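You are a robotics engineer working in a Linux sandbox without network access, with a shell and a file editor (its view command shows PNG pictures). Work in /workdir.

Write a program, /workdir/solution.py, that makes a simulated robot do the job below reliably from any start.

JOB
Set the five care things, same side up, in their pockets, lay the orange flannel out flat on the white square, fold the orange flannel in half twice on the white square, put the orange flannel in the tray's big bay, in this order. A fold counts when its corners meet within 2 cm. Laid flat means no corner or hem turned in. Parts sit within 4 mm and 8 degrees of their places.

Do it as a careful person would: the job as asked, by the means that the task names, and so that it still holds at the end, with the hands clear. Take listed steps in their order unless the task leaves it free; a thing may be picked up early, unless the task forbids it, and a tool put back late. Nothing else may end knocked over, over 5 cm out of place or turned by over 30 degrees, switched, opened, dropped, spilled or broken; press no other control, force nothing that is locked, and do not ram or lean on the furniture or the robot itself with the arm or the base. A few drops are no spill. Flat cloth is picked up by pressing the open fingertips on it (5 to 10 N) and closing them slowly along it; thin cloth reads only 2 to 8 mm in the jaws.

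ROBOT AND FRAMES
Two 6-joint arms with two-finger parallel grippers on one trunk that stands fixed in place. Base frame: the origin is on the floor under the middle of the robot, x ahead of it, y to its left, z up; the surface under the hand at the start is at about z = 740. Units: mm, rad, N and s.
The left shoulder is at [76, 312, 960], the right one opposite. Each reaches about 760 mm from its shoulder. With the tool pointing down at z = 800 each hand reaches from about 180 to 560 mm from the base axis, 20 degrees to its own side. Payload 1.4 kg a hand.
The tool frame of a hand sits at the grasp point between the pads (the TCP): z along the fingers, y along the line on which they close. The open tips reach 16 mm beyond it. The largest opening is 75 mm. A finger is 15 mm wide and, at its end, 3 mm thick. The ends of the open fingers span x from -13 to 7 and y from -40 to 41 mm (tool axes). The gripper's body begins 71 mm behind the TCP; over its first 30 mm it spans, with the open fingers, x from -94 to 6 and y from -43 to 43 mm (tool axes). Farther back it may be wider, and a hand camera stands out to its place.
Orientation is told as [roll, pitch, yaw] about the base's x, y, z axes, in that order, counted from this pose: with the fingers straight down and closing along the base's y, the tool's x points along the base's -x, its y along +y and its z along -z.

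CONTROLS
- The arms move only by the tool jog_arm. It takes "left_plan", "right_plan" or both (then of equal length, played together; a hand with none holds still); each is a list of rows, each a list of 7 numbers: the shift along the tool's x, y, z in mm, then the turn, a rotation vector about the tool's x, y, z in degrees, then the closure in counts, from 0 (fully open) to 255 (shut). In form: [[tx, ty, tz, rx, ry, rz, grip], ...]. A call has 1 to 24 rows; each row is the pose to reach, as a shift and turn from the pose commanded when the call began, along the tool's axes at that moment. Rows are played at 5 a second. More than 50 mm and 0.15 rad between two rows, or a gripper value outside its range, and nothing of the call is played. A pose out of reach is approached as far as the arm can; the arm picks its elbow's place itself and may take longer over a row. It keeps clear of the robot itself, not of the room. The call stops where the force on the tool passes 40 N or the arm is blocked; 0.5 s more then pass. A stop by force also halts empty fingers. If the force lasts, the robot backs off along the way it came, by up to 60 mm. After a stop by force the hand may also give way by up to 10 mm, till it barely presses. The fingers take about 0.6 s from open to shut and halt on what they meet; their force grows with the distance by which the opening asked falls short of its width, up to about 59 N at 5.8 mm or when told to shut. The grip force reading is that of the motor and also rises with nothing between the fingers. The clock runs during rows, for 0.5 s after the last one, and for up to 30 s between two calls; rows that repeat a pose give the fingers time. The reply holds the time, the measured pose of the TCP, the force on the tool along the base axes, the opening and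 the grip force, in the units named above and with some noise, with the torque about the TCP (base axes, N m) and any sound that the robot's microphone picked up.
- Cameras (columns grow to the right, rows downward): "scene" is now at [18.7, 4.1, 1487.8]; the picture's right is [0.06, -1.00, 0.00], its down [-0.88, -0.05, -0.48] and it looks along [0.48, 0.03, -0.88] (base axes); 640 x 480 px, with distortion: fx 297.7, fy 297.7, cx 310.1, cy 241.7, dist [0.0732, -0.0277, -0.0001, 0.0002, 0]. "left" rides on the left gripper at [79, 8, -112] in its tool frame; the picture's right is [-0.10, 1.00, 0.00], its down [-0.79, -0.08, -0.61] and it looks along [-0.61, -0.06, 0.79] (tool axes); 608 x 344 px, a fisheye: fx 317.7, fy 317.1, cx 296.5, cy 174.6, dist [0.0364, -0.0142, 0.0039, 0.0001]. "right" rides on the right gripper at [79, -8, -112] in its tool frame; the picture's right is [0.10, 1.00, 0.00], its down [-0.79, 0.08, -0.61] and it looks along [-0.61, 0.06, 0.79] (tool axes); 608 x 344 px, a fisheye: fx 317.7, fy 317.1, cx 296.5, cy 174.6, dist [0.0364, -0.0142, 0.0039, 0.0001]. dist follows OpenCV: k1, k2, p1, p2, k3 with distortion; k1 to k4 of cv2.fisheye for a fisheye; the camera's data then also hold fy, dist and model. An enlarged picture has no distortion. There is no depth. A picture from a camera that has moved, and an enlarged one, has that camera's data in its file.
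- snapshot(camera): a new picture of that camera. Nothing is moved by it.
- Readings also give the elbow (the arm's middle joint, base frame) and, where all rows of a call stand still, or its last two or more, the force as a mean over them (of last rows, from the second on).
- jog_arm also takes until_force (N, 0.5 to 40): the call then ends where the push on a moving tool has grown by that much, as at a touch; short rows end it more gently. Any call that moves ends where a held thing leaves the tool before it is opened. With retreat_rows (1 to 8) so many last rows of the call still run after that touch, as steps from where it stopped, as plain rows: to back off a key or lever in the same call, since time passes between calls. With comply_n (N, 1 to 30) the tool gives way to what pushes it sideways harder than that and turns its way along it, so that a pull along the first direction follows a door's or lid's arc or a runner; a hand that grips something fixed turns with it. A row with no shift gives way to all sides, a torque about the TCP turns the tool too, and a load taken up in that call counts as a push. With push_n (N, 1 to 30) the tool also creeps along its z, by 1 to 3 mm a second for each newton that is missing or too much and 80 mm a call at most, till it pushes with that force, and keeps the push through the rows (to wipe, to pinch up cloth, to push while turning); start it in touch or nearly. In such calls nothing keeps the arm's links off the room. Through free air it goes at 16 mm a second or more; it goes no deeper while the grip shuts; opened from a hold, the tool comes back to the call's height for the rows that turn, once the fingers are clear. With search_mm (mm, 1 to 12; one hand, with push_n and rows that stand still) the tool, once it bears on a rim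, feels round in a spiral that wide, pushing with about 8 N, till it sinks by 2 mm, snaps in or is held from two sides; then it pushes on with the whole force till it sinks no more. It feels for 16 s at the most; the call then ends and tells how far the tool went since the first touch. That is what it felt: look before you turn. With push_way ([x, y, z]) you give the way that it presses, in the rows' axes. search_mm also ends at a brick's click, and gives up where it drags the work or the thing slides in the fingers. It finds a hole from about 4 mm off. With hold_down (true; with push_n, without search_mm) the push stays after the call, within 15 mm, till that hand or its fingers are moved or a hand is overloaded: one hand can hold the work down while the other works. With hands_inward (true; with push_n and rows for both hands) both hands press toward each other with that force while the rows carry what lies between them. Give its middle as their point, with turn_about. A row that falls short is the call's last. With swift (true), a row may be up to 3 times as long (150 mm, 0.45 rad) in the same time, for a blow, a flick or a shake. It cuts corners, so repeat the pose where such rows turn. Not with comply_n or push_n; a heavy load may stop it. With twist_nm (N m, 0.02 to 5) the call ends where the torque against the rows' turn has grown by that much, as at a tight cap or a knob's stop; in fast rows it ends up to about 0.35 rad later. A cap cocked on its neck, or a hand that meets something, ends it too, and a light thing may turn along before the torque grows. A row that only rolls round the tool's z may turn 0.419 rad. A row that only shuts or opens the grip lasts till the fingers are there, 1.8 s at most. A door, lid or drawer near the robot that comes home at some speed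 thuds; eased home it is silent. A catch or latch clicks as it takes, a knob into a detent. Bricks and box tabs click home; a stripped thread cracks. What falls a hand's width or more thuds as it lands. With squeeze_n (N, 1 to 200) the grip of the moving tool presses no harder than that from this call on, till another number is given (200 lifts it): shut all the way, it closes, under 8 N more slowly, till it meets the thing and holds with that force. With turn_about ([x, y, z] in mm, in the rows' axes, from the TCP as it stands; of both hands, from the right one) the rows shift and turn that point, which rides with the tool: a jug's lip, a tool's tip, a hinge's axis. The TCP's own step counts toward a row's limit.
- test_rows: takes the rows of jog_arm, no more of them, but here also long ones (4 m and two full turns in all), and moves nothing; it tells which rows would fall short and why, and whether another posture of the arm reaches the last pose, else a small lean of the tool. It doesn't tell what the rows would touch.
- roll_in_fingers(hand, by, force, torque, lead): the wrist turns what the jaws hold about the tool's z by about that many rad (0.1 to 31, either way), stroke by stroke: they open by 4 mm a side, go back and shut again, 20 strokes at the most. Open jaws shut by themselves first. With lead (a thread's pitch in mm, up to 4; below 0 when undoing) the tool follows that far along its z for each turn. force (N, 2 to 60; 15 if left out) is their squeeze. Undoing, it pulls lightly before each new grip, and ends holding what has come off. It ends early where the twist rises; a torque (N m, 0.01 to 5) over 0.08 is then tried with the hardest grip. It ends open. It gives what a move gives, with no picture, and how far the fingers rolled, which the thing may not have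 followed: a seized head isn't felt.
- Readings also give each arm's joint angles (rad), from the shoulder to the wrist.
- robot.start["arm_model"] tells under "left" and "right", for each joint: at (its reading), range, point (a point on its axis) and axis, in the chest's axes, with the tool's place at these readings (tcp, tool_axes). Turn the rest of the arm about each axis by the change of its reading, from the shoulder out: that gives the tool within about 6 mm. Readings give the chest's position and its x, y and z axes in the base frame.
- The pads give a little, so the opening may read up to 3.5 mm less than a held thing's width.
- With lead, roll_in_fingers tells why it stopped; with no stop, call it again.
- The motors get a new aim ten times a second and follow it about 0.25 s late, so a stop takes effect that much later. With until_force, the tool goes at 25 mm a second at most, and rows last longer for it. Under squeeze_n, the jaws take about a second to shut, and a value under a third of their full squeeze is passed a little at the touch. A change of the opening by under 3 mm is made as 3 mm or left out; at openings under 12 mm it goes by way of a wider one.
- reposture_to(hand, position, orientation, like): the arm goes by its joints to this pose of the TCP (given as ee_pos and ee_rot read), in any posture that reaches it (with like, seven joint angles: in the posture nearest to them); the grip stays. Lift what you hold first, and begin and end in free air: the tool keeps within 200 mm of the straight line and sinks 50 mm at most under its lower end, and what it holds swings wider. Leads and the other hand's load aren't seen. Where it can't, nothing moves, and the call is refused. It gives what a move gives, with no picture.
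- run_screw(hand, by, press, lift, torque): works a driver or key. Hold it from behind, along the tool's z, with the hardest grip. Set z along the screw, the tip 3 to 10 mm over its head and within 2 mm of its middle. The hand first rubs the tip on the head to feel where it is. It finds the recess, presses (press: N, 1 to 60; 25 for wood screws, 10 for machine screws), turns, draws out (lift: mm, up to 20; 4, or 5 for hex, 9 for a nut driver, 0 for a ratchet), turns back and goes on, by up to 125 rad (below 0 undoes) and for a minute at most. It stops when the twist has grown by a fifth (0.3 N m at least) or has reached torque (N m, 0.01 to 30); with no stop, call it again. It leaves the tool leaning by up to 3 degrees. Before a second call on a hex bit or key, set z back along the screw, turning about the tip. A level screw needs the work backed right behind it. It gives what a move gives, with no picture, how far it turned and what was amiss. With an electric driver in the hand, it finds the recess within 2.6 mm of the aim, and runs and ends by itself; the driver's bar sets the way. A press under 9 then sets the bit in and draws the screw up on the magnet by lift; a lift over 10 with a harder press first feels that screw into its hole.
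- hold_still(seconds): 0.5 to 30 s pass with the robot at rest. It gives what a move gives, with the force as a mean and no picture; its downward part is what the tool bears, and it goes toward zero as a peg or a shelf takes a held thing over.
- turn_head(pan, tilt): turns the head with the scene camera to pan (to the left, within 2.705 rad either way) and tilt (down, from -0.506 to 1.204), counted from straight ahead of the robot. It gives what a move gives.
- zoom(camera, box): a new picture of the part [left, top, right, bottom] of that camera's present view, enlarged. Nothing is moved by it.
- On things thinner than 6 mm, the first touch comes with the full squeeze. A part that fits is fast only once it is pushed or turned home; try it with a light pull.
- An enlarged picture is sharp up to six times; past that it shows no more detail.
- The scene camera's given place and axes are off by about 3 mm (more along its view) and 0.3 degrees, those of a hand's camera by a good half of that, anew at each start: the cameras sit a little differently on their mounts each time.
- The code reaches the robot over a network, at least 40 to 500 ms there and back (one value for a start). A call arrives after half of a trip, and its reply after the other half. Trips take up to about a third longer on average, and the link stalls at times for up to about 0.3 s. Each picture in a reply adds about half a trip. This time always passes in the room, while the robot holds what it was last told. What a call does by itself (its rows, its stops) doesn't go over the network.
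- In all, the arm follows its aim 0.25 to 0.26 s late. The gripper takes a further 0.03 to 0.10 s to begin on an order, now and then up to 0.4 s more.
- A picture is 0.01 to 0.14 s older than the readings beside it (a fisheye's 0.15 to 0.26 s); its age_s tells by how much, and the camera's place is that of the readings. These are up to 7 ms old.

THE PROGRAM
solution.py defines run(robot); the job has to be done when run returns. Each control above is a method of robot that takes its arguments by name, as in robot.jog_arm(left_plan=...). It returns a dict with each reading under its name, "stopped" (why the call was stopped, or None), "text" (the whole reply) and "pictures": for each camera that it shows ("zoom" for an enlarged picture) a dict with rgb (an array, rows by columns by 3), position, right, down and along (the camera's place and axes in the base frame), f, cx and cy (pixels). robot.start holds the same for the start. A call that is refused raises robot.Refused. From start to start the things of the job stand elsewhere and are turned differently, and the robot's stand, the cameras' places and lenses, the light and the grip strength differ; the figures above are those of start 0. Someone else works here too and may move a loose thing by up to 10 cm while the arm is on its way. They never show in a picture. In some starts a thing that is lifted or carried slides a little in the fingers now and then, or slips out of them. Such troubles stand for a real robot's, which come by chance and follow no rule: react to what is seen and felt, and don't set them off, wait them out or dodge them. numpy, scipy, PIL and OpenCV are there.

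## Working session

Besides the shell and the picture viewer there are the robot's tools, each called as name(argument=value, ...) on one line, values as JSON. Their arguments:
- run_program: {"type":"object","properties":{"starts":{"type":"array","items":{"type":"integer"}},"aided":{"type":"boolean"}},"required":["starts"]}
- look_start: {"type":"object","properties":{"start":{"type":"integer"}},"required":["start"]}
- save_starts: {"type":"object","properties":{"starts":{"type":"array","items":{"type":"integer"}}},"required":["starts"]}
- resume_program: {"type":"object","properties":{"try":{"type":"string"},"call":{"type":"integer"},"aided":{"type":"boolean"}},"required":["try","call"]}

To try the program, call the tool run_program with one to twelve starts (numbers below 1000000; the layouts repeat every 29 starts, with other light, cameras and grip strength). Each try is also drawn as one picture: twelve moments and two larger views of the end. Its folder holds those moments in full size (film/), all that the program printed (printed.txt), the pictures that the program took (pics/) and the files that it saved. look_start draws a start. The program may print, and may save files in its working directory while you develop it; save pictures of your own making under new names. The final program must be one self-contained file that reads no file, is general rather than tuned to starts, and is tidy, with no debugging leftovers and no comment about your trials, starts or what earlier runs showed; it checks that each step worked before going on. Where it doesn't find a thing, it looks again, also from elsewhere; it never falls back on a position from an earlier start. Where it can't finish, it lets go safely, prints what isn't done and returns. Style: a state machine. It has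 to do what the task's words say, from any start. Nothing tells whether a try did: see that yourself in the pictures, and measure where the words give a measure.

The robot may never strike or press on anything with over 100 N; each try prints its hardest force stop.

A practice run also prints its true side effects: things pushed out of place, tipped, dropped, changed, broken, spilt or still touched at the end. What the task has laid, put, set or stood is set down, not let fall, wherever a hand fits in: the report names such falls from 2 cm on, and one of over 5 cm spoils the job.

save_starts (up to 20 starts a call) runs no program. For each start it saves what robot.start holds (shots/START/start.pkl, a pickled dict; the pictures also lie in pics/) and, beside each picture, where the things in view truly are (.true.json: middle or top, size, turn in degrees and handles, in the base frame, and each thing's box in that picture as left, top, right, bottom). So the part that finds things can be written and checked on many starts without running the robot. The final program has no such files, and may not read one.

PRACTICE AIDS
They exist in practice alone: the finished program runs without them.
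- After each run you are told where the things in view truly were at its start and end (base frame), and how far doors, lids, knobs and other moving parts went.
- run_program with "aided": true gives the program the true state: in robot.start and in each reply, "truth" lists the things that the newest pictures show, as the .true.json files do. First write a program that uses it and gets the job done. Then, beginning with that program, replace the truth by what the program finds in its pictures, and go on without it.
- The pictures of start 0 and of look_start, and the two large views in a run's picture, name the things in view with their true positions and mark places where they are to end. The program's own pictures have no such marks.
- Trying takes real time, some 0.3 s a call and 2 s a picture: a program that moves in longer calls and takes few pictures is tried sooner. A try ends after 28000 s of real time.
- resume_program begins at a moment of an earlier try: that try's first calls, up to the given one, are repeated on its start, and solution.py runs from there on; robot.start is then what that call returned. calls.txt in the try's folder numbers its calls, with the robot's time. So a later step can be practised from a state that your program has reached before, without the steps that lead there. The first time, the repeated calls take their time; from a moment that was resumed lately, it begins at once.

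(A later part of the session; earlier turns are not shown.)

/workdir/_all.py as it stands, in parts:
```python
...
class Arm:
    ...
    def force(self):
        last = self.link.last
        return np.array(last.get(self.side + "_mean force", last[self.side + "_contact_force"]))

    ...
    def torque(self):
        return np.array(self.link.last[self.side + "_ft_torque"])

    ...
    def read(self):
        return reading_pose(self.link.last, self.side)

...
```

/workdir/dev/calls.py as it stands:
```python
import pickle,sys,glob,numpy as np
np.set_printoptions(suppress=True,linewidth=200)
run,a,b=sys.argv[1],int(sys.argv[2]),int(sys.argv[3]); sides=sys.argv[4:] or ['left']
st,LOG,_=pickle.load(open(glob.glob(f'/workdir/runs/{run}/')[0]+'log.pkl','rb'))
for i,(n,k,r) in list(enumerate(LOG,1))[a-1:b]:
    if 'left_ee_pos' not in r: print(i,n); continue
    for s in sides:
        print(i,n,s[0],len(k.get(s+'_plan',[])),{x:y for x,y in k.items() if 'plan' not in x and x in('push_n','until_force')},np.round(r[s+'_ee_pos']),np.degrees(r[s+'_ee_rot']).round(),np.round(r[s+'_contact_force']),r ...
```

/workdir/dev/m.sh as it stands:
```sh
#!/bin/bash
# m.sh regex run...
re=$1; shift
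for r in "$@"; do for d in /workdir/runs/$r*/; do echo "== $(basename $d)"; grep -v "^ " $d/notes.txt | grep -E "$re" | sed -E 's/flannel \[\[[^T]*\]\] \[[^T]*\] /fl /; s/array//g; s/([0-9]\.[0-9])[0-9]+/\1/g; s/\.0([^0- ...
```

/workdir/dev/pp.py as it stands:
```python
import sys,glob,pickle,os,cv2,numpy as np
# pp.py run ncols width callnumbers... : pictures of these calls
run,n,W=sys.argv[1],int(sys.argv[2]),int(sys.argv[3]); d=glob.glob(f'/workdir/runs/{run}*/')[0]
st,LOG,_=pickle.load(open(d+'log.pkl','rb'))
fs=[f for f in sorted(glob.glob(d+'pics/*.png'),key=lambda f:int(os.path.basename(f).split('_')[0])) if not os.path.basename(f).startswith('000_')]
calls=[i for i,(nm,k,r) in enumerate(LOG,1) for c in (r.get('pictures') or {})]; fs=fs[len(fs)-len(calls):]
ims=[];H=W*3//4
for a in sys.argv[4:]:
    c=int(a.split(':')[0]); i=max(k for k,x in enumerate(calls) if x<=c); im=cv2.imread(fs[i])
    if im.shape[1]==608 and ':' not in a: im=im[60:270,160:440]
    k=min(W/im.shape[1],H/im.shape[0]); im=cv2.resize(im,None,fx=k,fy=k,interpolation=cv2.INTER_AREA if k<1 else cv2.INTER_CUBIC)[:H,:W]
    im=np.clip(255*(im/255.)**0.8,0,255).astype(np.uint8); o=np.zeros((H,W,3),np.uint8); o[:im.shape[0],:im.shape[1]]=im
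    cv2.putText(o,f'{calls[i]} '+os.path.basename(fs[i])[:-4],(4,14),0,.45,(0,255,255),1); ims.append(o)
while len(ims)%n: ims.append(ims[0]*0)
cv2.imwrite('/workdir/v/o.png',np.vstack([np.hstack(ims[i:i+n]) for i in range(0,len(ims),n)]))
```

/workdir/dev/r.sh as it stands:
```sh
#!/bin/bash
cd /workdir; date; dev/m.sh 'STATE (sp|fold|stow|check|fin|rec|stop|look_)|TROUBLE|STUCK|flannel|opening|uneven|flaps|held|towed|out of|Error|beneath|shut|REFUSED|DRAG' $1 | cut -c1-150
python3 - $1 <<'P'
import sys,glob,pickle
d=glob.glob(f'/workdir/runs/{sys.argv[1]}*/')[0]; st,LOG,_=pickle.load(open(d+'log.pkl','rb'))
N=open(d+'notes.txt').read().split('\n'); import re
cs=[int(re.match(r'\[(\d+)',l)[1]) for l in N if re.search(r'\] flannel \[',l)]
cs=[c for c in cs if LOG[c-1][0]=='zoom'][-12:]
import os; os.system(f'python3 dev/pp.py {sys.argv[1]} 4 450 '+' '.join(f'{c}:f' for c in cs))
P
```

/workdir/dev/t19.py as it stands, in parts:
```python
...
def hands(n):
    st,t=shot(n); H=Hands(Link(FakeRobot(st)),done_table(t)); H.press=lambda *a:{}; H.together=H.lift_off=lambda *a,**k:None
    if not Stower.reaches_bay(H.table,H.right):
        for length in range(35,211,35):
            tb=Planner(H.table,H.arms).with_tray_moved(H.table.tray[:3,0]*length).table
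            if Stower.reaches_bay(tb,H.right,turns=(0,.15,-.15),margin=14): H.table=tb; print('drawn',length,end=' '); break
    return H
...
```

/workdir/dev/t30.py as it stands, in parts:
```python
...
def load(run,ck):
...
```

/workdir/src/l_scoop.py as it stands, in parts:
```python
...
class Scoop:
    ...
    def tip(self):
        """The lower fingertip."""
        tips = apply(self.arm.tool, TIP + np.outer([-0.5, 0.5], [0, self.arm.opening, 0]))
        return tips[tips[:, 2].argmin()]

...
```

```bash
cd /workdir; sed -n '/STATE spread/,$p' runs/154_start116/notes.txt | sed -E 's/np.float64\(([0-9]+\.[0-9])[0-9]*\)/\1/g; s/array//g; s/([0-9]\.[0-9])[0-9]+/\1/g' | grep -v 'STATE examine' | cut -c1-200; dev/r.sh 154 >/dev/null
```

```text
[280] STATE spread 554.6
[280] checkpoint spread 280
[280] spread 0 3 True
[284] pressed None (([0.7, 0.9 , 5.7]), ([-3.0, -3.5,  2.8 ])) (([-1.2,  0.8 ,  0.4]), ([-1.2 ,  0.2,  1.5]))
[285] pressed None (([0.7, 1.1, 6.8]), ([0.9, 1.1, 6.8 ])) (([-1.0 ,  0.6 ,  0.4]), ([-2.2,  1.0,  5.5]))
[286] drawn None (([12.4,  9.3, -0.3]), ([3.2, 1.9, 7.7 ])) (([ 2.3,  2.2, -1.1]), ([2.3, 0.7, 4.4]))
[293] flannel [[268.0, 51.0], [518.0, 40.0], [515.0, 289.0], [267.0, 298.0]] [2, 3, 3, 5, 13, -4] 247 
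[293] STATE spread 590.8
[293] stretch [0, 2] 13.3 0.5
[297] pressed None (([-0.2, -0.4,  5.6]), ([-0.3, -0.5,  2.9])) (([-0.6,  0.1 ,  1.5]), ([-1.1,  0.2 ,  1.0]))
[298] pressed None (([-0.0, -0.3,  5.9]), ([-1.4, -0.7,  5.5])) (([-0.5,  0.4,  1.1]), ([-3.1,  0.4,  5.0]))
[299] drawn None (([4.0, 5.2, 0.7]), ([1.6, 2.9, 7.1 ])) (([-4.2, -2.0,  0.2]), ([-4.3, -1.0,  4.4]))
[306] flannel [[267.0, 47.0], [517.0, 40.0], [520.0, 294.0], [268.0, 300.0]] [1, -2, 1, -1, 3, -3] 250 
[306] STATE spread 623.2
[306] STATE fold_once 623.2
[306] checkpoint fold_once 306
[309] corners right [[0.0, 3.5], [3.1, 2.5]]
[310] corners left [[1.5, 1.1], [-0.2, 1.5]]
[312] pressed None (([-0.7, -1.0,  4.5]), ([-1.6, -1.4, 10.0]))
[314] pressed None (([-0.6, -1.3,  0.2]), ([-1.6,  2.5, 10.2]))
[315] pinched 13.6 13.4 stopped in row 11 (right hand): the held thing left the tool; the commanded pose is now the measured one
[318] pinched 2.6 7.4 stopped in row 2 (left hand): the held thing left the tool; the commanded pose is now the measured one
[321] pinched 6.1 7.4 None
[322] shut right 2.3 59.4 None
[323] shut left 2.3 44.6 None
[325] corners right [[17.6, -10.9], [7.2, 1.7]]
[325] uneven 23.0 [87.9, 110.9] 2.3
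[330] TROUBLE the flannel was not pinched up evenly
[330] STATE recover 674.9
[336] flannel [[303.0, 36.0], [522.0, 38.0], [517.0, 291.0], [284.0, 287.0]] [33, -1, 19, 0, 23, 12] 234 
[336] STATE spread 686.1
[336] stretch [0, 2] 23.3 0.5
[340] pressed None (([-0.4 , -0.4,  5.2]), ([-0.0,  0.3,  4.9])) (([-0.7, -1.2,  1.3]), ([-1.2, -0.0,  2.4]))
[341] drawn None (([2.8, 4.5, 0.6]), ([2.4, 3.3, 6.0])) (([-4.9, -2.9 ,  0.0]), ([ 0.8, -1.4,  7.3]))
[348] flannel [[296.0, 28.0], [532.0, 42.0], [524.0, 300.0], [272.0, 283.0]] [16, -5, 0, -4, 2, 3] 247 
[348] STATE spread 717.8
[348] stretch [0, 1] 16.3 0.9
[352] TROUBLE a row fell short
[352] STATE recover 732.5
[362] flannel [[296.0, 28.0], [532.0, 42.0], [524.0, 300.0], [272.0, 283.0]] [16, -5, 0, -4, 2, 3] 247 
[362] STATE spread 749.9
[362] stretch [0, 1] 16.3 0.9
[367] pressed None (([-0.4, -1.3,  5.0]), ([-0.6, -0.5,  4.2])) (([-4.6, -5.7,  2.9 ]), ([-1.3,  1.1,  2.8]))
[368] drawn None (([ 5.5, -0.4,  0.9]), ([3.4, 2.0, 6.3])) (([-4.8, -3.2,  0.1 ]), ([-5.0,  1.9,  5.4]))
[376] flannel [[278.0, 25.0], [532.0, 42.0], [520.0, 296.0], [270.0, 284.0]] [-2, -3, 2, -7, -7, 0] 252 
[376] STATE spread 785.8
[376] STATE fold_once 785.8
[379] corners right [[0.3, 3.6], [2.3, 2.9]]
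[380] corners left [[1.4, 1.2], [-0.5, 1.9]]
[382] pressed None (([-1.4, -1.1,  4.3]), ([-3.0, -2.2 ,  9.7]))
[384] pressed None (([-1.0, -1.1,  0.0]), ([-1.5,  2.5, 10.3]))
[385] pinched 6.2 7.1 stopped in row 12 (right hand): the held thing left the tool; the commanded pose is now the measured one
[388] pinched 6.1 7.1 None
[389] shut right 2.2 58.7 None
[390] shut left 2.3 47.6 None
[392] corners right [[23.8, -8.0], [3.6, 1.2]]
[392] uneven 25.2 [83.7, 108.9] 2.2
[397] TROUBLE the flannel was not pinched up evenly
[397] STATE recover 841.0
[403] flannel [[316.0, 21.0], [517.0, 34.0], [515.0, 293.0], [284.0, 275.0]] [50, -6, 20, -3, 20, 22] 230 
[403] STATE spread 852.4
[403] stretch [1, 3] 21.7 0.5
[407] pressed None (([6.3, 5.1, 5.1]), ([-3.3, -2.6,  1.8])) (([-0.1, -0.3,  4.0]), ([-0.6, -0.2,  0.7]))
[408] pressed None (([5.9, 4.8, 5.4]), ([1.2, 1.9, 6.0])) (([-0.3, -0.4, -0.8 ]), ([ 0.0, -0.0,  4.7]))
[409] drawn None (([ 2.7,  3.5, -0.8]), ([-4.1, -2.4,  3.6])) (([ 3.7, -3.9,  0.4]), ([ 2.1, -2.0,  5.3 ]))
[416] flannel [[292.0, 23.0], [529.0, 24.0], [533.0, 281.0], [278.0, 282.0]] [15, -5, -2, -7, 4, -3] 248 
[416] STATE spread 884.3
[416] stretch [0, 2] 3.6 0.5
[420] pressed None (([-0.4, -0.5,  4.8]), ([-0.4, -0.8,  2.7])) (([-2.6, -0.3,  1.7]), ([-0.5,  0.0,  1.1]))
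[421] pressed None (([ 0.0, -0.6,  5.1]), ([-1.7, -1.6,  5.8 ])) (([-2.4, -0.2,  1.2]), ([-4.0,  0.0,  4.7]))
[422] drawn None (([3.6, 4.8, 0.6]), ([2.2, 3.0, 7.1])) (([-5.2, -3.2,  0.0]), ([-4.3, -1.3,  4.9]))
[429] flannel [[291.0, 23.0], [531.0, 26.0], [534.0, 284.0], [279.0, 282.0]] [12, -6, -4, -7, -1, -3] 250 
[429] STATE spread 917.0
[429] stretch [0, 2] -0.8 0.5
[433] pressed None (([-0.6, -1.0,  4.7]), ([-0.8, -0.5,  2.7 ])) (([0.4, 0.0 , 2.0]), ([-0.7 ,  0.1,  0.8]))
[434] pressed None (([-0.5  , -0.5,  5.3]), ([-1.9 , -1.6,  5.1])) (([0.2 , 0.0, 1.1]), ([-1.3,  0.2,  5.0]))
[435] drawn None (([1.4 , 3.5, 0.0]), ([2.0, 3.4, 7.8 ])) (([-2.3, -1.1,  0.6]), ([-4.0, -1.1,  4.8]))
[442] flannel [[291.0, 23.0], [531.0, 26.0], [534.0, 284.0], [279.0, 282.0]] [12, -6, -4, -7, -1, -3] 250 
[442] STATE spread 949.3
[442] stretch [0, 2] -0.9 0.5
[446] pressed None (([-0.2, -0.0,  4.8]), ([-0.4, -0.7,  2.4 ])) (([-0.3, -0.2,  1.7 ]), ([-0.8,  0.0,  1.0]))
[447] pressed None (([0.0, 0.1, 5.4]), ([-0.0,  0.1,  5.9])) (([-0.3 , -0.0,  1.5]), ([-1.7,  0.2,  5.4 ]))
[448] drawn None (([2.9, 3.5, 0.1]), ([1.4, 2.1, 6.7 ])) (([-3.4  , -2.5,  0.0 ]), ([-4.3, -0.6,  4.2 ]))
[455] flannel [[290.0, 23.0], [532.0, 26.0], [534.0, 284.0], [279.0, 282.0]] [10, -6, -3, -7, -1, -3] 250 
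[455] STATE spread 981.6
[455] stretch [0, 2] -1.3 0.5
[459] pressed None (([-0.3, -0.1,  4.8]), ([-0.6,  0.0,  2.5])) (([ 1.0, -0.7,  1.9]), ([-0.7,  0.0,  1.1]))
[460] pressed None (([-0.3,  0.1,  5.2]), ([-1.8, -1.3,  5.6])) (([ 1.0, -0.3,  1.8]), ([3.1, 0.1, 6.6]))
[461] drawn None (([1.9, 4.0, 0.0]), ([1.9, 3.2, 7.6])) (([ 2.0, -0.8, -0.3]), ([-3.2, -0.2 ,  2.8]))
[468] flannel [[290.0, 23.0], [537.0, 28.0], [538.0, 286.0], [283.0, 283.0]] [5, -6, -3, -7, -5, -3] 252 
[468] STATE spread 1014.0
[468] STATE fold_once 1014.0
[471] corners right [[0.3, 3.6], [2.1, 2.4]]
[472] corners left [[1.2, 1.2], [-0.8, 2.0]]
[474] pressed None (([-0.8, -1.6,  3.9]), ([-2.2, -1.7,  9.5]))
[476] pressed None (([-0.4, -1.7,  0.5]), ([-2.1,  2.3, 10.1]))
[477] pinched 7.4 7.0 None
[478] shut right 2.3 44.8 None
[479] shut left 2.3 48.9 None
[481] corners right [[6.6, -2.5], [5.4, 5.9]]
[481] uneven 11.7 [96.1, 107.9] 2.3
[486] TROUBLE the flannel was not pinched up evenly
[486] STATE recover 1051.2
[492] flannel [[305.0, 24.0], [433.0, 36.0], [414.0, 292.0], [301.0, 279.0]] [123, -5, 139, -3, 67, 80] 168 
[492] STATE fold_again 1062.6
[492] checkpoint fold_again 492
[492] swing 1 1 -1.0 -0.9 [392.0, 197.1, 740.0]
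[496] pressed None (([-0.0, -0.9, -0.6]), ([-0.0,  0.2,  4.2])) (([-2.6,  0.1,  5.6]), ([ 0.0, -1.2,  5.2 ]))
[506] flannel [[314.0, 2.0], [559.0, 74.0], [515.0, 262.0], [259.0, 251.0]] [-4, 59, -4, -3, 28, 8] 237 
[506] STATE spread 1106.1
[506] spread 0 3 True
[510] pressed None (([-0.5, -0.6,  4.4 ]), ([-1.0, -1.2,  2.9])) (([-0.7, -0.0,  5.2]), ([-0.4, -0.1,  1.0]))
[511] pressed None (([-0.3 , -0.5,  4.8]), ([-1.6, -0.9,  5.4])) (([-0.9, -0.0, -1.1]), ([0.0, 0.3 , 3.2]))
[512] drawn None (([ 4.1, -4.0,  1.0]), ([ 2.6, -0.1 ,  7.8])) (([-1.2, -7.0,  0.1]), ([-0.3, -2.3,  5.7]))
[519] flannel [[266.0, 33.0], [521.0, 43.0], [516.0, 272.0], [257.0, 285.0]] [-3, 23, -7, 1, 11, -1] 245 
[519] STATE spread 1138.7
[519] stretch [1, 2] 23.4 0.5
[523] pressed None (([6.1, 5.0, 5.4]), ([-3.6, -3.0,  1.6 ])) (([-0.3, -0.5,  1.4]), ([-0.4, -0.1,  1.2]))
[524] pressed None (([5.7, 4.7, 5.7 ]), ([1.7, 2.0, 6.2 ])) (([-0.2, -0.1,  1.4]), ([ 0.7, -0.2,  5.8]))
[525] drawn None (([ 5.3, 11.2, -0.3]), ([0.2, 2.6 , 4.8])) (([-0.9 , -7.2,  0.0]), ([ 0.2, -2.2,  5.8]))
[532] flannel [[267.0, 32.0], [521.0, 32.0], [513.0, 282.0], [257.0, 281.0]] [-1, 2, -5, 2, 5, -7] 251 
[532] STATE spread 1171.2
[532] STATE fold_once 1171.2
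[535] corners right [[-0.3, 4.9], [2.4, 2.2]]
[536] corners left [[3.1, 1.2], [-0.3, 2.7]]
[538] pressed None (([-0.8 , -1.3,  4.4]), ([-0.5, -0.9, 10.3]))
[540] pressed None (([-1.1, -1.2,  0.1]), ([-1.5,  2.5,  9.8]))
[541] pinched 6.7 6.4 None
[542] shut right 2.2 51.1 None
[543] shut left 2.3 56.6 None
[545] corners right [[3.6, 23.6], [6.9, 5.9]]
[545] uneven 9.5 [103.0, 112.5] 2.2
[546] corners left [[15.3, 12.7], [-2.0, 3.4]]
[546] uneven 11.5 [90.0, 101.5] 2.3
[551] TROUBLE the flannel was not pinched up evenly
[551] STATE recover 1207.8
[557] flannel [[279.0, 42.0], [520.0, 45.0], [475.0, 295.0], [292.0, 291.0]] [11, -2, 68, 3, 36, 21] 228 
[557] STATE spread 1219.2
[557] stretch [3, 2] 68.3 0.5
[561] pressed None (([ 5.2, 11.5, 11.9]), ([-2.1, -4.2,  2.8])) (([-0.7, -4.9,  3.0]), ([-0.5,  0.2,  2.4]))
[562] drawn None (([14.1 , 16.5,  0.3]), ([2.2, 0.7, 5.5 ])) (([-5.2, -4.9,  0.1]), ([-3.8, -0.1,  5.2]))
[570] flannel [[269.0, 47.0], [517.0, 43.0], [513.0, 292.0], [263.0, 298.0]] [4, 3, 2, 1, 11, -4] 249 
[570] STATE spread 1254.9
[570] stretch [0, 2] 10.9 0.5
[574] pressed None (([-0.5, -0.9,  5.7]), ([-0.7, -0.5,  2.2])) (([-1.0 , -0.9,  2.9]), ([-0.6, -0.0,  0.8 ]))
[575] pressed None (([-0.2, -0.6,  5.7]), ([-2.0, -2.1,  4.9])) (([-0.8, -0.0,  1.0]), ([-0.3, -0.1,  6.5]))
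[576] drawn None (([3.3, 5.6, 0.7]), ([2.5, 3.7, 6.9])) (([-2.4 , -1.1,  0.2 ]), ([-0.2, -0.3,  5.4]))
[583] flannel [[267.0, 45.0], [518.0, 43.0], [519.0, 296.0], [263.0, 299.0]] [0, -2, -3, -2, 0, -5] 252 
[583] STATE spread 1288.7
[583] STATE fold_once 1288.7
[586] corners right [[-0.3, 3.3], [2.3, 2.7]]
[587] corners left [[3.0, 1.0], [0.1, 2.3]]
[589] pressed None (([-1.7, -1.4,  4.5]), ([-2.3, -1.9,  9.7]))
[591] pressed None (([-0.9, -1.3,  0.2]), ([-1.8 ,  2.7 , 10.3]))
[592] pinched 10.4 14.0 stopped in row 12 (right hand): the held thing left the tool; the commanded pose is now the measured one
[595] pinched 7.4 7.4 None
[596] shut right 2.4 44.5 None
[597] shut left 2.4 44.5 None
[599] corners right [[23.9, 17.4], [-6.8, -3.2]]
[599] uneven 17.7 [80.9, 98.7] 2.3
[604] TROUBLE the flannel was not pinched up evenly
[604] STATE recover 1346.3
[610] flannel [[281.0, 57.0], [488.0, 36.0], [516.0, 287.0], [295.0, 310.0]] [44, -1, 30, -1, 27, 22] 232 
[610] STATE spread 1357.5
[610] stretch [0, 1] 44.0 0.9
[613] TROUBLE a row fell short
[613] STATE recover 1371.1
[623] flannel [[281.0, 57.0], [488.0, 36.0], [516.0, 287.0], [295.0, 310.0]] [44, -1, 30, -1, 27, 22] 232 
[623] STATE spread 1388.5
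[623] STUCK the flannel does not come to lie flat
[623] STATE stop 1388.5
```

View /workdir/v/o.png

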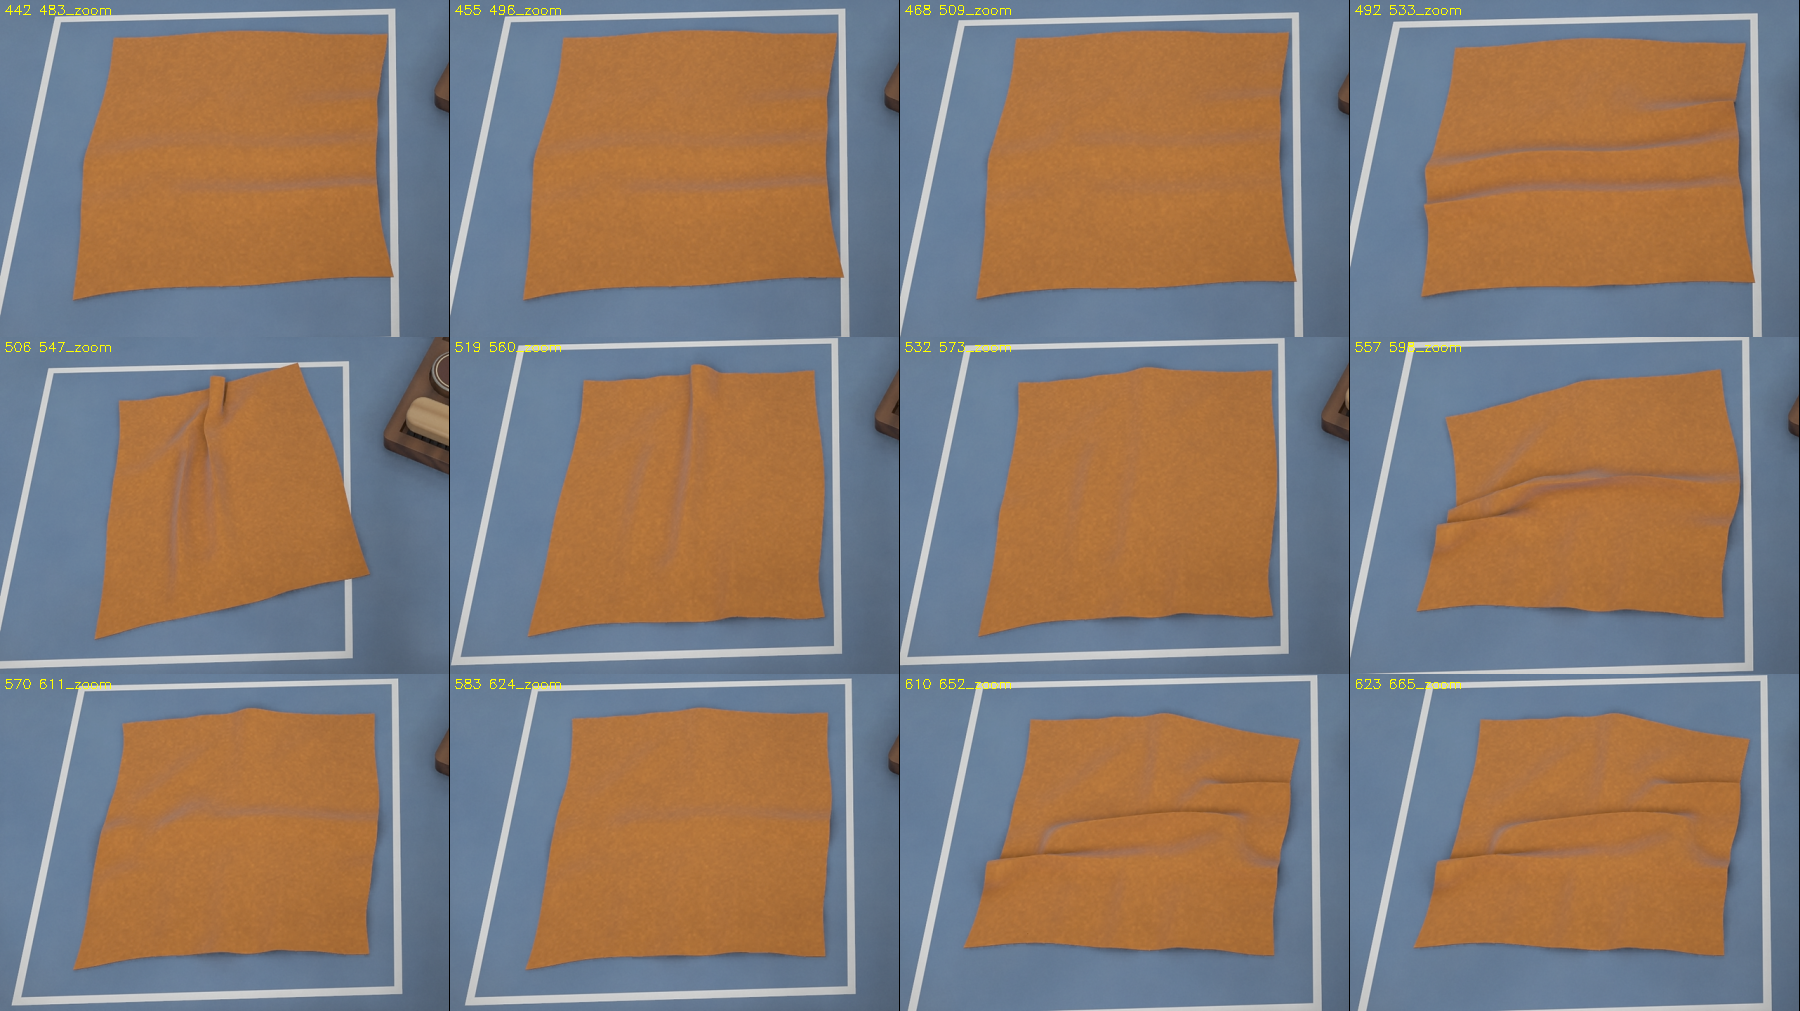

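```bash
cd /workdir; cat dev/pp.py; python3 dev/pp.py 154 3 608 309 325 392 481 545 546 599 | tail -2; grep -n -A22 'def cloth_mask' src/*.py; grep -n -A12 'def tints' src/*.py; python3 dev/calls.py 154_start116 310 326 right
```

```text
import sys,glob,pickle,os,cv2,numpy as np
# pp.py run ncols width callnumbers... : pictures of these calls
run,n,W=sys.argv[1],int(sys.argv[2]),int(sys.argv[3]); d=glob.glob(f'/workdir/runs/{run}*/')[0]
st,LOG,_=pickle.load(open(d+'log.pkl','rb'))
fs=[f for f in sorted(glob.glob(d+'pics/*.png'),key=lambda f:int(os.path.basename(f).split('_')[0])) if not os.path.basename(f).startswith('000_')]
calls=[i for i,(nm,k,r) in enumerate(LOG,1) for c in (r.get('pictures') or {})]; fs=fs[len(fs)-len(calls):]
ims=[];H=W*3//4
for a in sys.argv[4:]:
    c=int(a.split(':')[0]); i=max(k for k,x in enumerate(calls) if x<=c); im=cv2.imread(fs[i])
    if im.shape[1]==608 and ':' not in a: im=im[60:270,160:440]
    k=min(W/im.shape[1],H/im.shape[0]); im=cv2.resize(im,None,fx=k,fy=k,interpolation=cv2.INTER_AREA if k<1 else cv2.INTER_CUBIC)[:H,:W]
    im=np.clip(255*(im/255.)**0.8,0,255).astype(np.uint8); o=np.zeros((H,W,3),np.uint8); o[:im.shape[0],:im.shape[1]]=im
    cv2.putText(o,f'{calls[i]} '+os.path.basename(fs[i])[:-4],(4,14),0,.45,(0,255,255),1); ims.append(o)
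while len(ims)%n: ims.append(ims[0]*0)
cv2.imwrite('/workdir/v/o.png',np.vstack([np.hstack(ims[i:i+n]) for i in range(0,len(ims),n)]))
src/f_scene.py:24:def cloth_mask(view, grow=0):
src/f_scene.py-25-    colours = tints(view)
src/f_scene.py-26-    mask = (colours[..., 0] > 0.6) & (colours[..., 1] < -0.68) & (colours[..., 0] - colours[..., 1] > 1.32)
src/f_scene.py-27-    return cv2.dilate(np.uint8(mask) * 255, np.ones((2 * grow + 1,) * 2))
src/f_scene.py-28-
src/f_scene.py-29-
src/f_scene.py-30-def ground_grid(low, high, z, step):
src/f_scene.py-31-    x, y = np.meshgrid(np.arange(low[0], high[0], step), np.arange(low[1], high[1], step), indexing="ij")
src/f_scene.py-32-    return np.dstack([x, y, np.full_like(x, z)])
src/f_scene.py-33-
src/f_scene.py-34-
src/f_scene.py-35-def from_above(view, image, grid):
src/f_scene.py-36-    """What an image of the view shows at the points of a grid; nought where they are out of sight."""
src/f_scene.py-37-    pixels = view.project(grid)
src/f_scene.py-38-    seen = view.inside(pixels, 0) & ((grid - view.T[:3, 3]) @ view.T[:3, 2] > 0)
src/f_scene.py-39-    values = sample(image, pixels)
src/f_scene.py-40-    values[~seen] = 0
src/f_scene.py-41-    return values
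src/f_scene.py-42-
src/f_scene.py-43-
src/f_scene.py-44-def best_places(image, grid, size, corner, yaws, count, band=(-np.inf, -1.0), ring=(3.0, 11.0)):
src/f_scene.py-45-    """Where a rounded rectangle is best filled (in a band of distances from its outline) and ringed by nothing."""
src/f_scene.py-46-    step = grid[1, 0, 0] - grid[0, 0, 0]
src/f_scene.py:8:def tints(view):
src/f_scene.py-9-    """Red against green, blue against green and brightness, as logs, less those of the table."""
src/f_scene.py-10-    if not hasattr(view, "tints"):
src/f_scene.py-11-        c = np.log(cv2.GaussianBlur(view.rgb.astype(np.float32), (0, 0), 0.7) + 4) - np.float32(view.table)
src/f_scene.py-12-        view.tints = np.dstack([c[..., 0] - c[..., 1], c[..., 2] - c[..., 1], c[..., 1]])
src/f_scene.py-13-    return view.tints
src/f_scene.py-14-
src/f_scene.py-15-
src/f_scene.py-16-def likeness(colours, tint, spread=(0.08, 0.09, 0.3)):
src/f_scene.py-17-    """How near colours are to a range of tints, given by its two ends."""
src/f_scene.py-18-    first, last = np.float32(tint) / np.float32(spread)
src/f_scene.py-19-    off, span = colours / np.float32(spread) - first, last - first
src/f_scene.py-20-    off = off - np.clip(off @ span / (span @ span), 0, 1)[..., None] * span
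310 snapshot
311 jog_arm r 6 {} [392.  65. 770.] [ -2. -13.  92.] [-3. -1.  0.] 55.4 
312 jog_arm r 8 {'push_n': 10} [393.  65. 761.] [ -2. -13.  92.] [-1. -1. 13.] 55.4 
313 jog_arm r 0 {} [393.  65. 761.] [ -2. -13.  92.] [-2. -1. 13.] 55.4 
314 jog_arm r 0 {'push_n': 10} [393.  65. 760.] [ -2. -13.  92.] [-3. -1. 12.] 55.4 
315 jog_arm r 13 {} [394.  67. 762.] [ -2. -13.  92.] [-1. -0.  5.] 13.6 stopped in row 11 (right hand): the held thing left the tool; the commanded pose is now the measured one
316 jog_arm r 4 {'push_n': 10} [394.  67. 761.] [ -2. -13.  92.] [-2. -3. 10.] 13.4 
317 jog_arm r 0 {'push_n': 10} [394.  67. 761.] [ -2. -13.  92.] [-3. -3. 10.] 13.4 
318 jog_arm r 2 {} [395.  68. 762.] [ -3. -14.  92.] [-1. -1.  1.] 2.6 stopped in row 2 (left hand): the held thing left the tool; the commanded pose is now the measured one
319 jog_arm r 4 {'push_n': 10} [395.  68. 761.] [ -3. -14.  92.] [-2. -2.  9.] 3.1 
320 jog_arm r 0 {'push_n': 10} [395.  68. 761.] [ -3. -14.  92.] [-0. -3.  8.] 3.1 
321 jog_arm r 1 {} [396.  68. 761.] [ -3. -14.  92.] [-0.  1. 10.] 6.1 
322 jog_arm r 3 {} [396.  68. 761.] [ -3. -14.  92.] [ 1.  1. 12.] 2.3 
323 jog_arm r 0 {} [396.  68. 761.] [ -3. -14.  92.] [ 1.  0. 10.] 2.3 
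324 jog_arm r 4 {} [394.  68. 776.] [ -3. -14.  92.] [-0. -1. -1.] 2.3 
325 snapshot
326 jog_arm r 3 {} [394.  67. 770.] [ -3. -14.  92.] [ 0. -0.  1.] 2.3 
```

View /workdir/v/o.png

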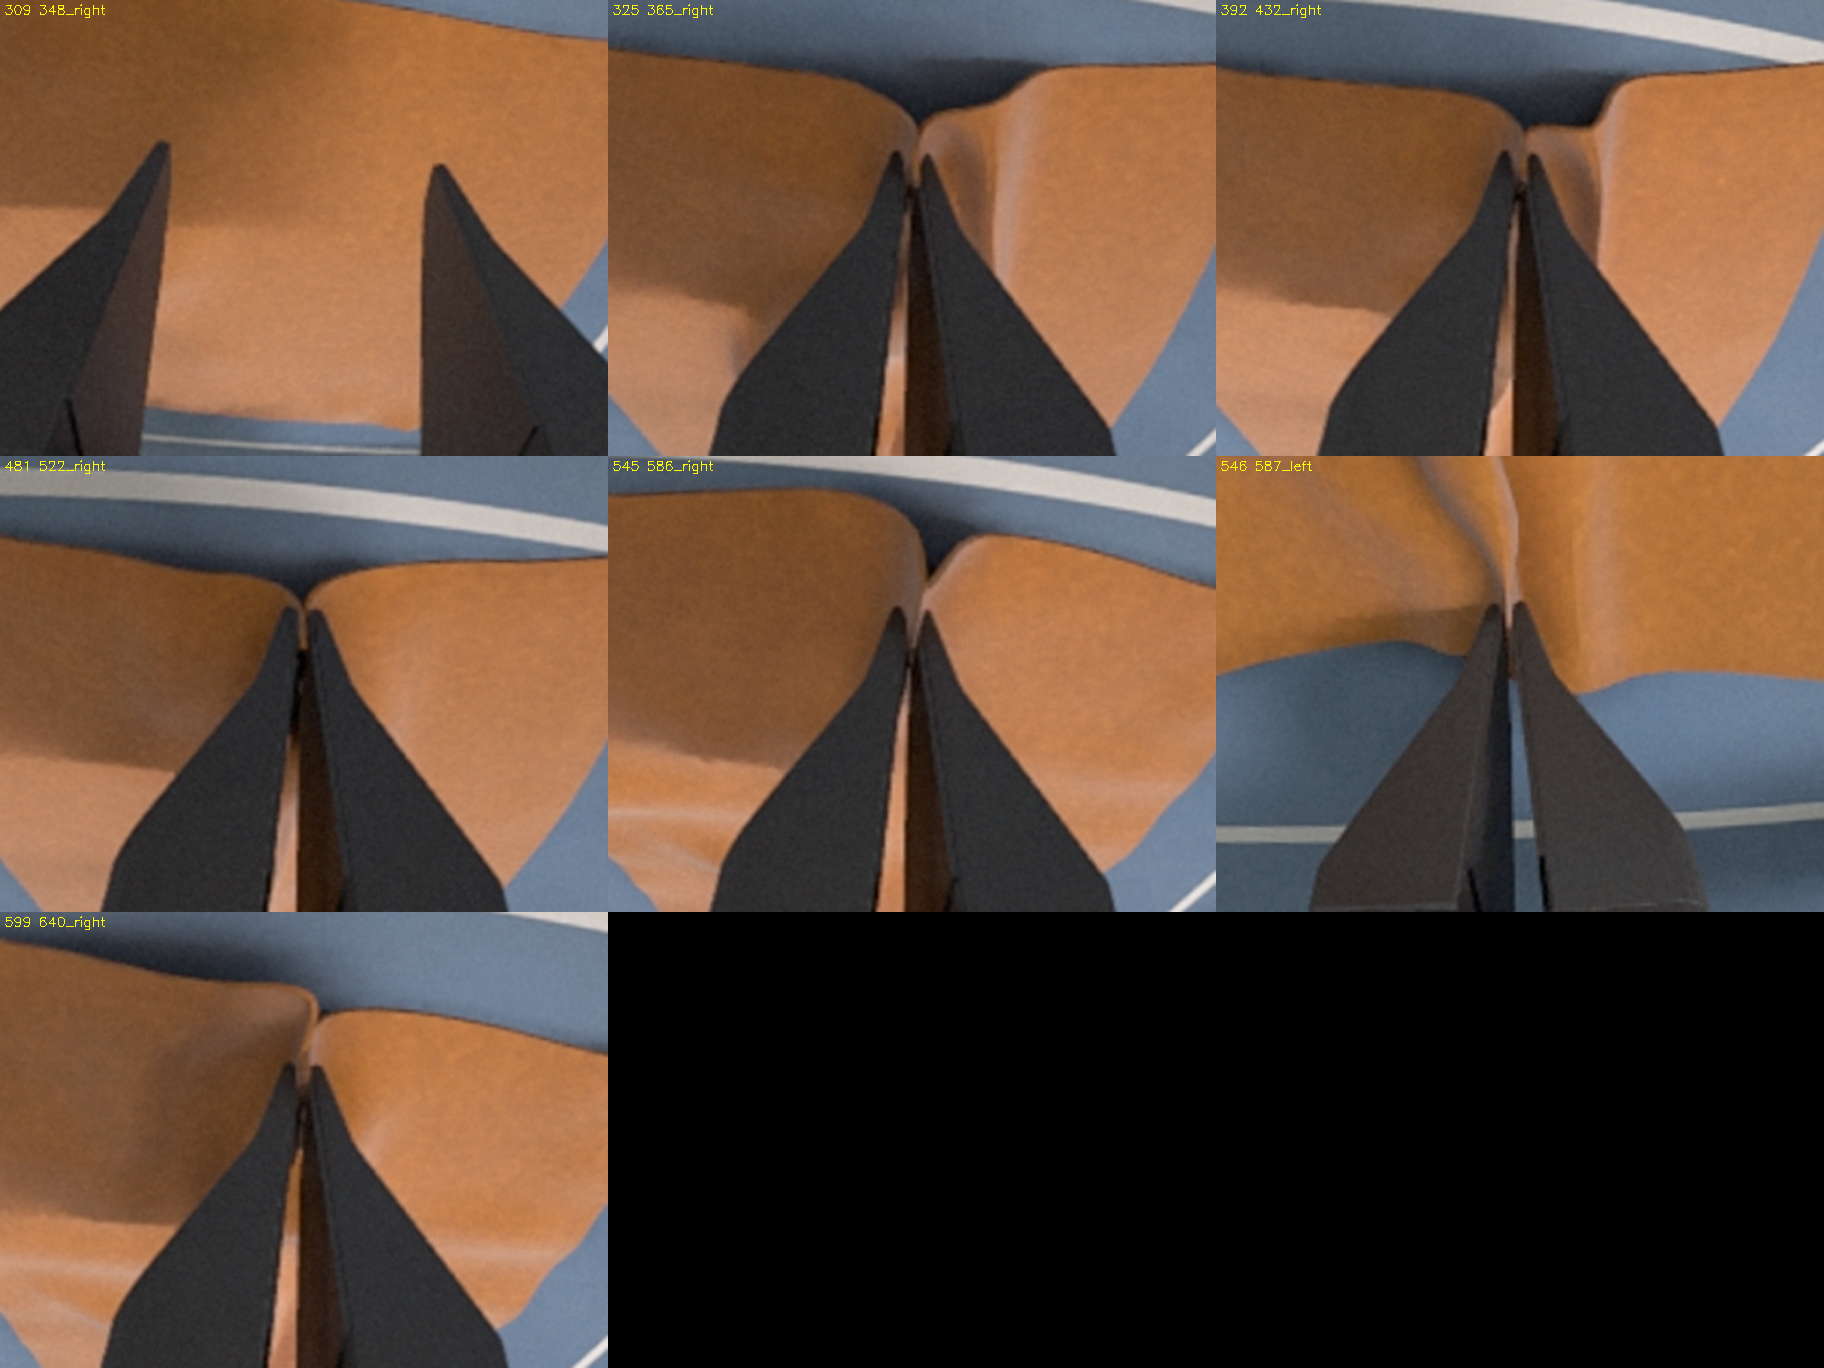

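```bash
cd /workdir; cat dev/t30.py; cat > dev/t33.py <<'E'
from t30 import *
import re,glob,os
for run in ('141_start22','141_start3','148_start128','153_start100','154_start116'):
    ck=[p for p in glob.glob(f'/workdir/runs/{run}/ck_fold_once.pkl')]
    j,goto,LG=load(run,f'{run}/ck_fold_once.pkl')
    N=open(f'/workdir/runs/{run}/notes.txt').read().split('\n')
    for i,l in enumerate(N):
        if 'pinched' in l and 'TROUBLE' not in l and 'pressed' in N[i-1]:
            c=int(re.match(r'\[(\d+)',l)[1]); un=[m.split()[2][:5] for m in N[i:i+12] if '] uneven' in m]
            for a,u in zip((j.hands.right,j.hands.left),un+['?']):
                out=[]
                for cc in (c-5,c-1,c):
                    goto(cc); T=a.tool; s=np.sign(T[0,1]); out.append(f'far-near dz {T[2,1]*s*55:5.2f} x {a.tip[0]:.1f} F {a.force.round(0)} Ty {a.torque[1]:5.2f}')
                print(run[:3],c,a.side[0],u,' | '.join(out),np.round(a.joints,2))
E
cd dev; python3 t33.py
```

```text
import sys,glob,pickle,os,json
src=open('/workdir/solution.py').read().split('run=guarded(run)')[0]; exec(src)
class Rb: pass
def load(run,ck):
    d=f'/workdir/runs/{run}/'; st,LG,_=pickle.load(open(d+'log.pkl','rb'))
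    fs=[f for f in sorted(glob.glob(d+'pics/*.png'),key=lambda f:int(os.path.basename(f).split('_')[0])) if not os.path.basename(f).startswith('000_')]
    calls=[i for i,(nm,k,r) in enumerate(LG,1) for c in (r.get('pictures') or {})]; fs=fs[len(fs)-len(calls):]
    j=resume(Rb(),'/workdir/runs/'+ck)
    def goto(c):
        j.link.last=next(r for n,k,r in LG[:c][::-1] if 'left_ee_pos' in r)
        n,k,r=LG[c-1]
        if r.get('pictures'):
            cam=list(r['pictures'])[0]; p=dict(r['pictures'][cam]); p['rgb']=cv2.imread(fs[calls.index(c)])[...,::-1].copy()
            j.link.call=lambda *a,**k:{'pictures':{cam:p}}
    return j,goto,LG
if __name__=='__main__':
    ims=[]
    for run,ck,c0,c in (('148_start128','148_start128/ck_stow.pkl',392,403),('141_start3','141_start3/ck_spin.pkl',412,426),('141_start22','141_start22/ck_spin.pkl',414,425),
        ('148_start128','148_start128/ck_stow.pkl',436,440),('148_start128','148_start128/ck_stow.pkl',490,494),('141_start3','141_start3/ck_spin.pkl',479,483)):
        j,goto,LG=load(run,ck); a=j.hands.right; goto(c0); p0=level(a.tip); way=unit(a.tool[:3,2]*[1,1,0]); goto(c); v=a.picture()
        G=p0+np.arange(60,-60,-.5)[:,None,None]*-across(way)+np.arange(60,-60,-.5)[None,:,None]*way
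        im=np.ascontiguousarray(from_above(v,v.rgb,G)); im[::20,120]=255; im[120,::20]=255; im[118:123,118:123]=(255,0,0)
        t=a.tip-p0; print(run,c,(t@-across(way)).round(),(t@way).round(),t[2].round())
        ims.append(np.vstack([cv2.resize(im,(300,300)),cv2.resize(v.rgb[0:300,150:450],(300,300))])[...,::-1])
    cv2.imwrite('/workdir/v/o.png',np.hstack(ims))
141 339 r 1.25 far-near dz  0.18 x 372.2 F [-1. -0.  1.] Ty  0.02 | far-near dz -0.19 x 371.7 F [-2. -2. 11.] Ty  0.16 | far-near dz -0.08 x 372.5 F [-1. -1. 11.] Ty  0.02 [ 0.79  0.87  1.47  0.65  1.37 -0.82]
141 339 l -7.29 far-near dz -0.21 x 358.6 F [-0. -0.  1.] Ty  0.01 | far-near dz -0.49 x 356.1 F [-1.  3. 10.] Ty -0.03 | far-near dz -0.06 x 357.8 F [-0.  0.  1.] Ty  0.00 [-0.04  0.45  2.3   0.35  1.45  1.64]
141 309 r 0.07 far-near dz -0.13 x 374.4 F [1. 1. 0.] Ty  0.02 | far-near dz -0.18 x 378.6 F [-1. -1. 12.] Ty -0.06 | far-near dz  0.09 x 380.2 F [-1. -2. 13.] Ty -0.02 [ 0.85  0.99  1.24  0.71  1.35 -0.71]
141 309 l -5.37 far-near dz -0.01 x 364.2 F [-0. -0.  1.] Ty -0.01 | far-near dz -0.20 x 360.5 F [-2.  3. 10.] Ty -0.11 | far-near dz  0.23 x 362.2 F [1. 1. 2.] Ty  0.02 [-0.16  0.55  2.15  0.51  1.45  1.42]
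148 283 r 0.09 far-near dz -0.00 x 393.3 F [-0. -0.  1.] Ty  0.03 | far-near dz -0.05 x 390.0 F [ 1. -1. 13.] Ty  0.24 | far-near dz -0.15 x 390.2 F [-1. -1. 13.] Ty  0.01 [ 0.72  0.83  1.54  0.59  1.38 -0.8 ]
148 283 l -14.7 far-near dz -0.12 x 396.3 F [-0.  0.  1.] Ty  0.01 | far-near dz -0.61 x 393.6 F [-1.  3. 10.] Ty -0.26 | far-near dz -0.23 x 394.8 F [-1.  2.  7.] Ty -0.03 [0.1  0.62 2.02 0.5  1.47 1.64]
148 328 r -0.24 far-near dz -0.03 x 393.3 F [-0. -0.  1.] Ty  0.03 | far-near dz -0.03 x 391.8 F [ 1. -0. 12.] Ty  0.30 | far-near dz -0.18 x 391.9 F [-0. -0. 13.] Ty -0.01 [ 0.71  0.83  1.53  0.6   1.37 -0.83]
148 328 l -2.69 far-near dz  0.06 x 391.0 F [-0. -0.  1.] Ty  0.00 | far-near dz -0.53 x 389.1 F [-2.  2. 10.] Ty -0.28 | far-near dz  0.23 x 391.6 F [-1.  1.  7.] Ty  0.00 [0.1  0.6  2.05 0.47 1.47 1.67]
153 232 r 3.71 far-near dz  0.12 x 391.4 F [-2. -2.  0.] Ty  0.00 | far-near dz  0.02 x 392.4 F [ 0. -0. 13.] Ty  0.20 | far-near dz  0.21 x 394.0 F [-1. -1. 11.] Ty  0.02 [ 0.82  1.1   1.    0.88  1.39 -0.79]
153 232 l -10.1 far-near dz -0.05 x 389.7 F [-0. -0.  1.] Ty  0.00 | far-near dz -0.55 x 385.5 F [-1.  2.  9.] Ty  0.24 | far-near dz -0.25 x 386.6 F [-1.  2. 14.] Ty  0.09 [-0.15  0.56  2.13  0.4   1.45  1.41]
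153 271 r 25.05 far-near dz  0.13 x 390.8 F [-2. -2.  0.] Ty  0.00 | far-near dz -0.32 x 391.2 F [-2. -2. 12.] Ty -0.04 | far-near dz  0.01 x 393.2 F [-1. -2. 11.] Ty  0.04 [ 0.82  1.1   1.01  0.84  1.34 -0.81]
153 271 l ? far-near dz -0.16 x 381.1 F [-0.  0.  1.] Ty  0.05 | far-near dz -0.55 x 377.3 F [-1.  2.  9.] Ty  0.14 | far-near dz  0.26 x 380.3 F [-1.  1. 10.] Ty  0.13 [-0.19  0.53  2.17  0.38  1.46  1.4 ]
153 309 r 6.73 far-near dz  0.01 x 390.4 F [-0.  0.  1.] Ty  0.02 | far-near dz -0.14 x 389.1 F [-2. -3. 12.] Ty  0.09 | far-near dz  0.44 x 392.4 F [-1. -1. 12.] Ty  0.03 [ 0.83  1.12  0.99  0.84  1.35 -0.78]
153 309 l -1.29 far-near dz -0.21 x 381.0 F [ 0. -0.  1.] Ty  0.02 | far-near dz -0.60 x 378.1 F [-1.  2.  9.] Ty  0.13 | far-near dz  0.03 x 380.1 F [-1.  2. 13.] Ty  0.13 [-0.21  0.54  2.15  0.39  1.45  1.37]
154 315 r 23.02 far-near dz -0.06 x 391.4 F [-0.  0.  1.] Ty  0.04 | far-near dz -0.22 x 393.2 F [-2. -1. 11.] Ty  0.02 | far-near dz  0.03 x 394.7 F [-1. -1. 11.] Ty -0.01 [ 0.85  1.02  1.16  0.76  1.44 -0.74]
154 315 l ? far-near dz -0.23 x 392.9 F [-0.  0.  1.] Ty  0.03 | far-near dz -0.45 x 393.8 F [-2.  3. 10.] Ty -0.26 | far-near dz -0.12 x 394.5 F [-1.  1.  6.] Ty -0.06 [-0.14  0.63  2.    0.58  1.42  1.47]
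154 385 r 25.21 far-near dz -0.01 x 403.2 F [-0.  0.  1.] Ty  0.00 | far-near dz -0.32 x 404.6 F [-2. -1. 11.] Ty -0.12 | far-near dz  0.30 x 406.9 F [-1. -1. 12.] Ty  0.00 [ 0.82  1.03  1.14  0.78  1.44 -0.82]
154 385 l ? far-near dz  0.01 x 395.0 F [-0. -0.  1.] Ty  0.02 | far-near dz -0.39 x 395.2 F [-2.  3. 10.] Ty -0.16 | far-near dz  0.00 x 397.1 F [-0.  1.  5.] Ty -0.04 [-0.12  0.62  2.01  0.56  1.42  1.54]
154 477 r 11.79 far-near dz -0.12 x 413.0 F [-0. -0.  1.] Ty  0.01 | far-near dz -0.43 x 413.4 F [-4. -3. 11.] Ty -0.19 | far-near dz  0.02 x 414.5 F [-1. -1. 12.] Ty  0.08 [ 0.8   1.03  1.14  0.78  1.43 -0.81]
154 477 l ? far-near dz -0.08 x 408.7 F [-0.  0.  1.] Ty  0.00 | far-near dz -0.40 x 410.4 F [-2.  2. 10.] Ty -0.24 | far-near dz  0.41 x 412.8 F [-0.  1.  6.] Ty  0.05 [-0.1   0.66  1.94  0.6   1.42  1.53]
154 541 r 9.58 far-near dz  0.01 x 393.0 F [-0. -0.  1.] Ty  0.00 | far-near dz -0.15 x 393.8 F [ 0.  0. 12.] Ty  0.25 | far-near dz -0.11 x 393.9 F [-2. -1. 12.] Ty  0.11 [ 0.83  0.99  1.23  0.74  1.43 -0.79]
154 541 l 11.51 far-near dz -0.13 x 384.1 F [-1.  0.  0.] Ty  0.03 | far-near dz -0.35 x 386.1 F [-2.  3. 10.] Ty -0.16 | far-near dz -0.07 x 388.2 F [-1.  1.  6.] Ty  0.00 [-0.1   0.6   2.06  0.54  1.42  1.55]
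154 592 r 17.76 far-near dz -0.05 x 390.2 F [-1. -0.  1.] Ty -0.01 | far-near dz -0.41 x 391.9 F [-1. -1. 12.] Ty -0.01 | far-near dz  0.04 x 393.4 F [-1. -0. 12.] Ty -0.02 [ 0.85  1.02  1.17  0.76  1.44 -0.75]
154 592 l ? far-near dz -0.01 x 390.5 F [ 0. -0.  1.] Ty  0.02 | far-near dz -0.35 x 391.8 F [-2.  3. 10.] Ty -0.15 | far-near dz -0.07 x 393.5 F [-0.  1.  4.] Ty -0.01 [-0.14  0.62  2.01  0.57  1.42  1.48]
```

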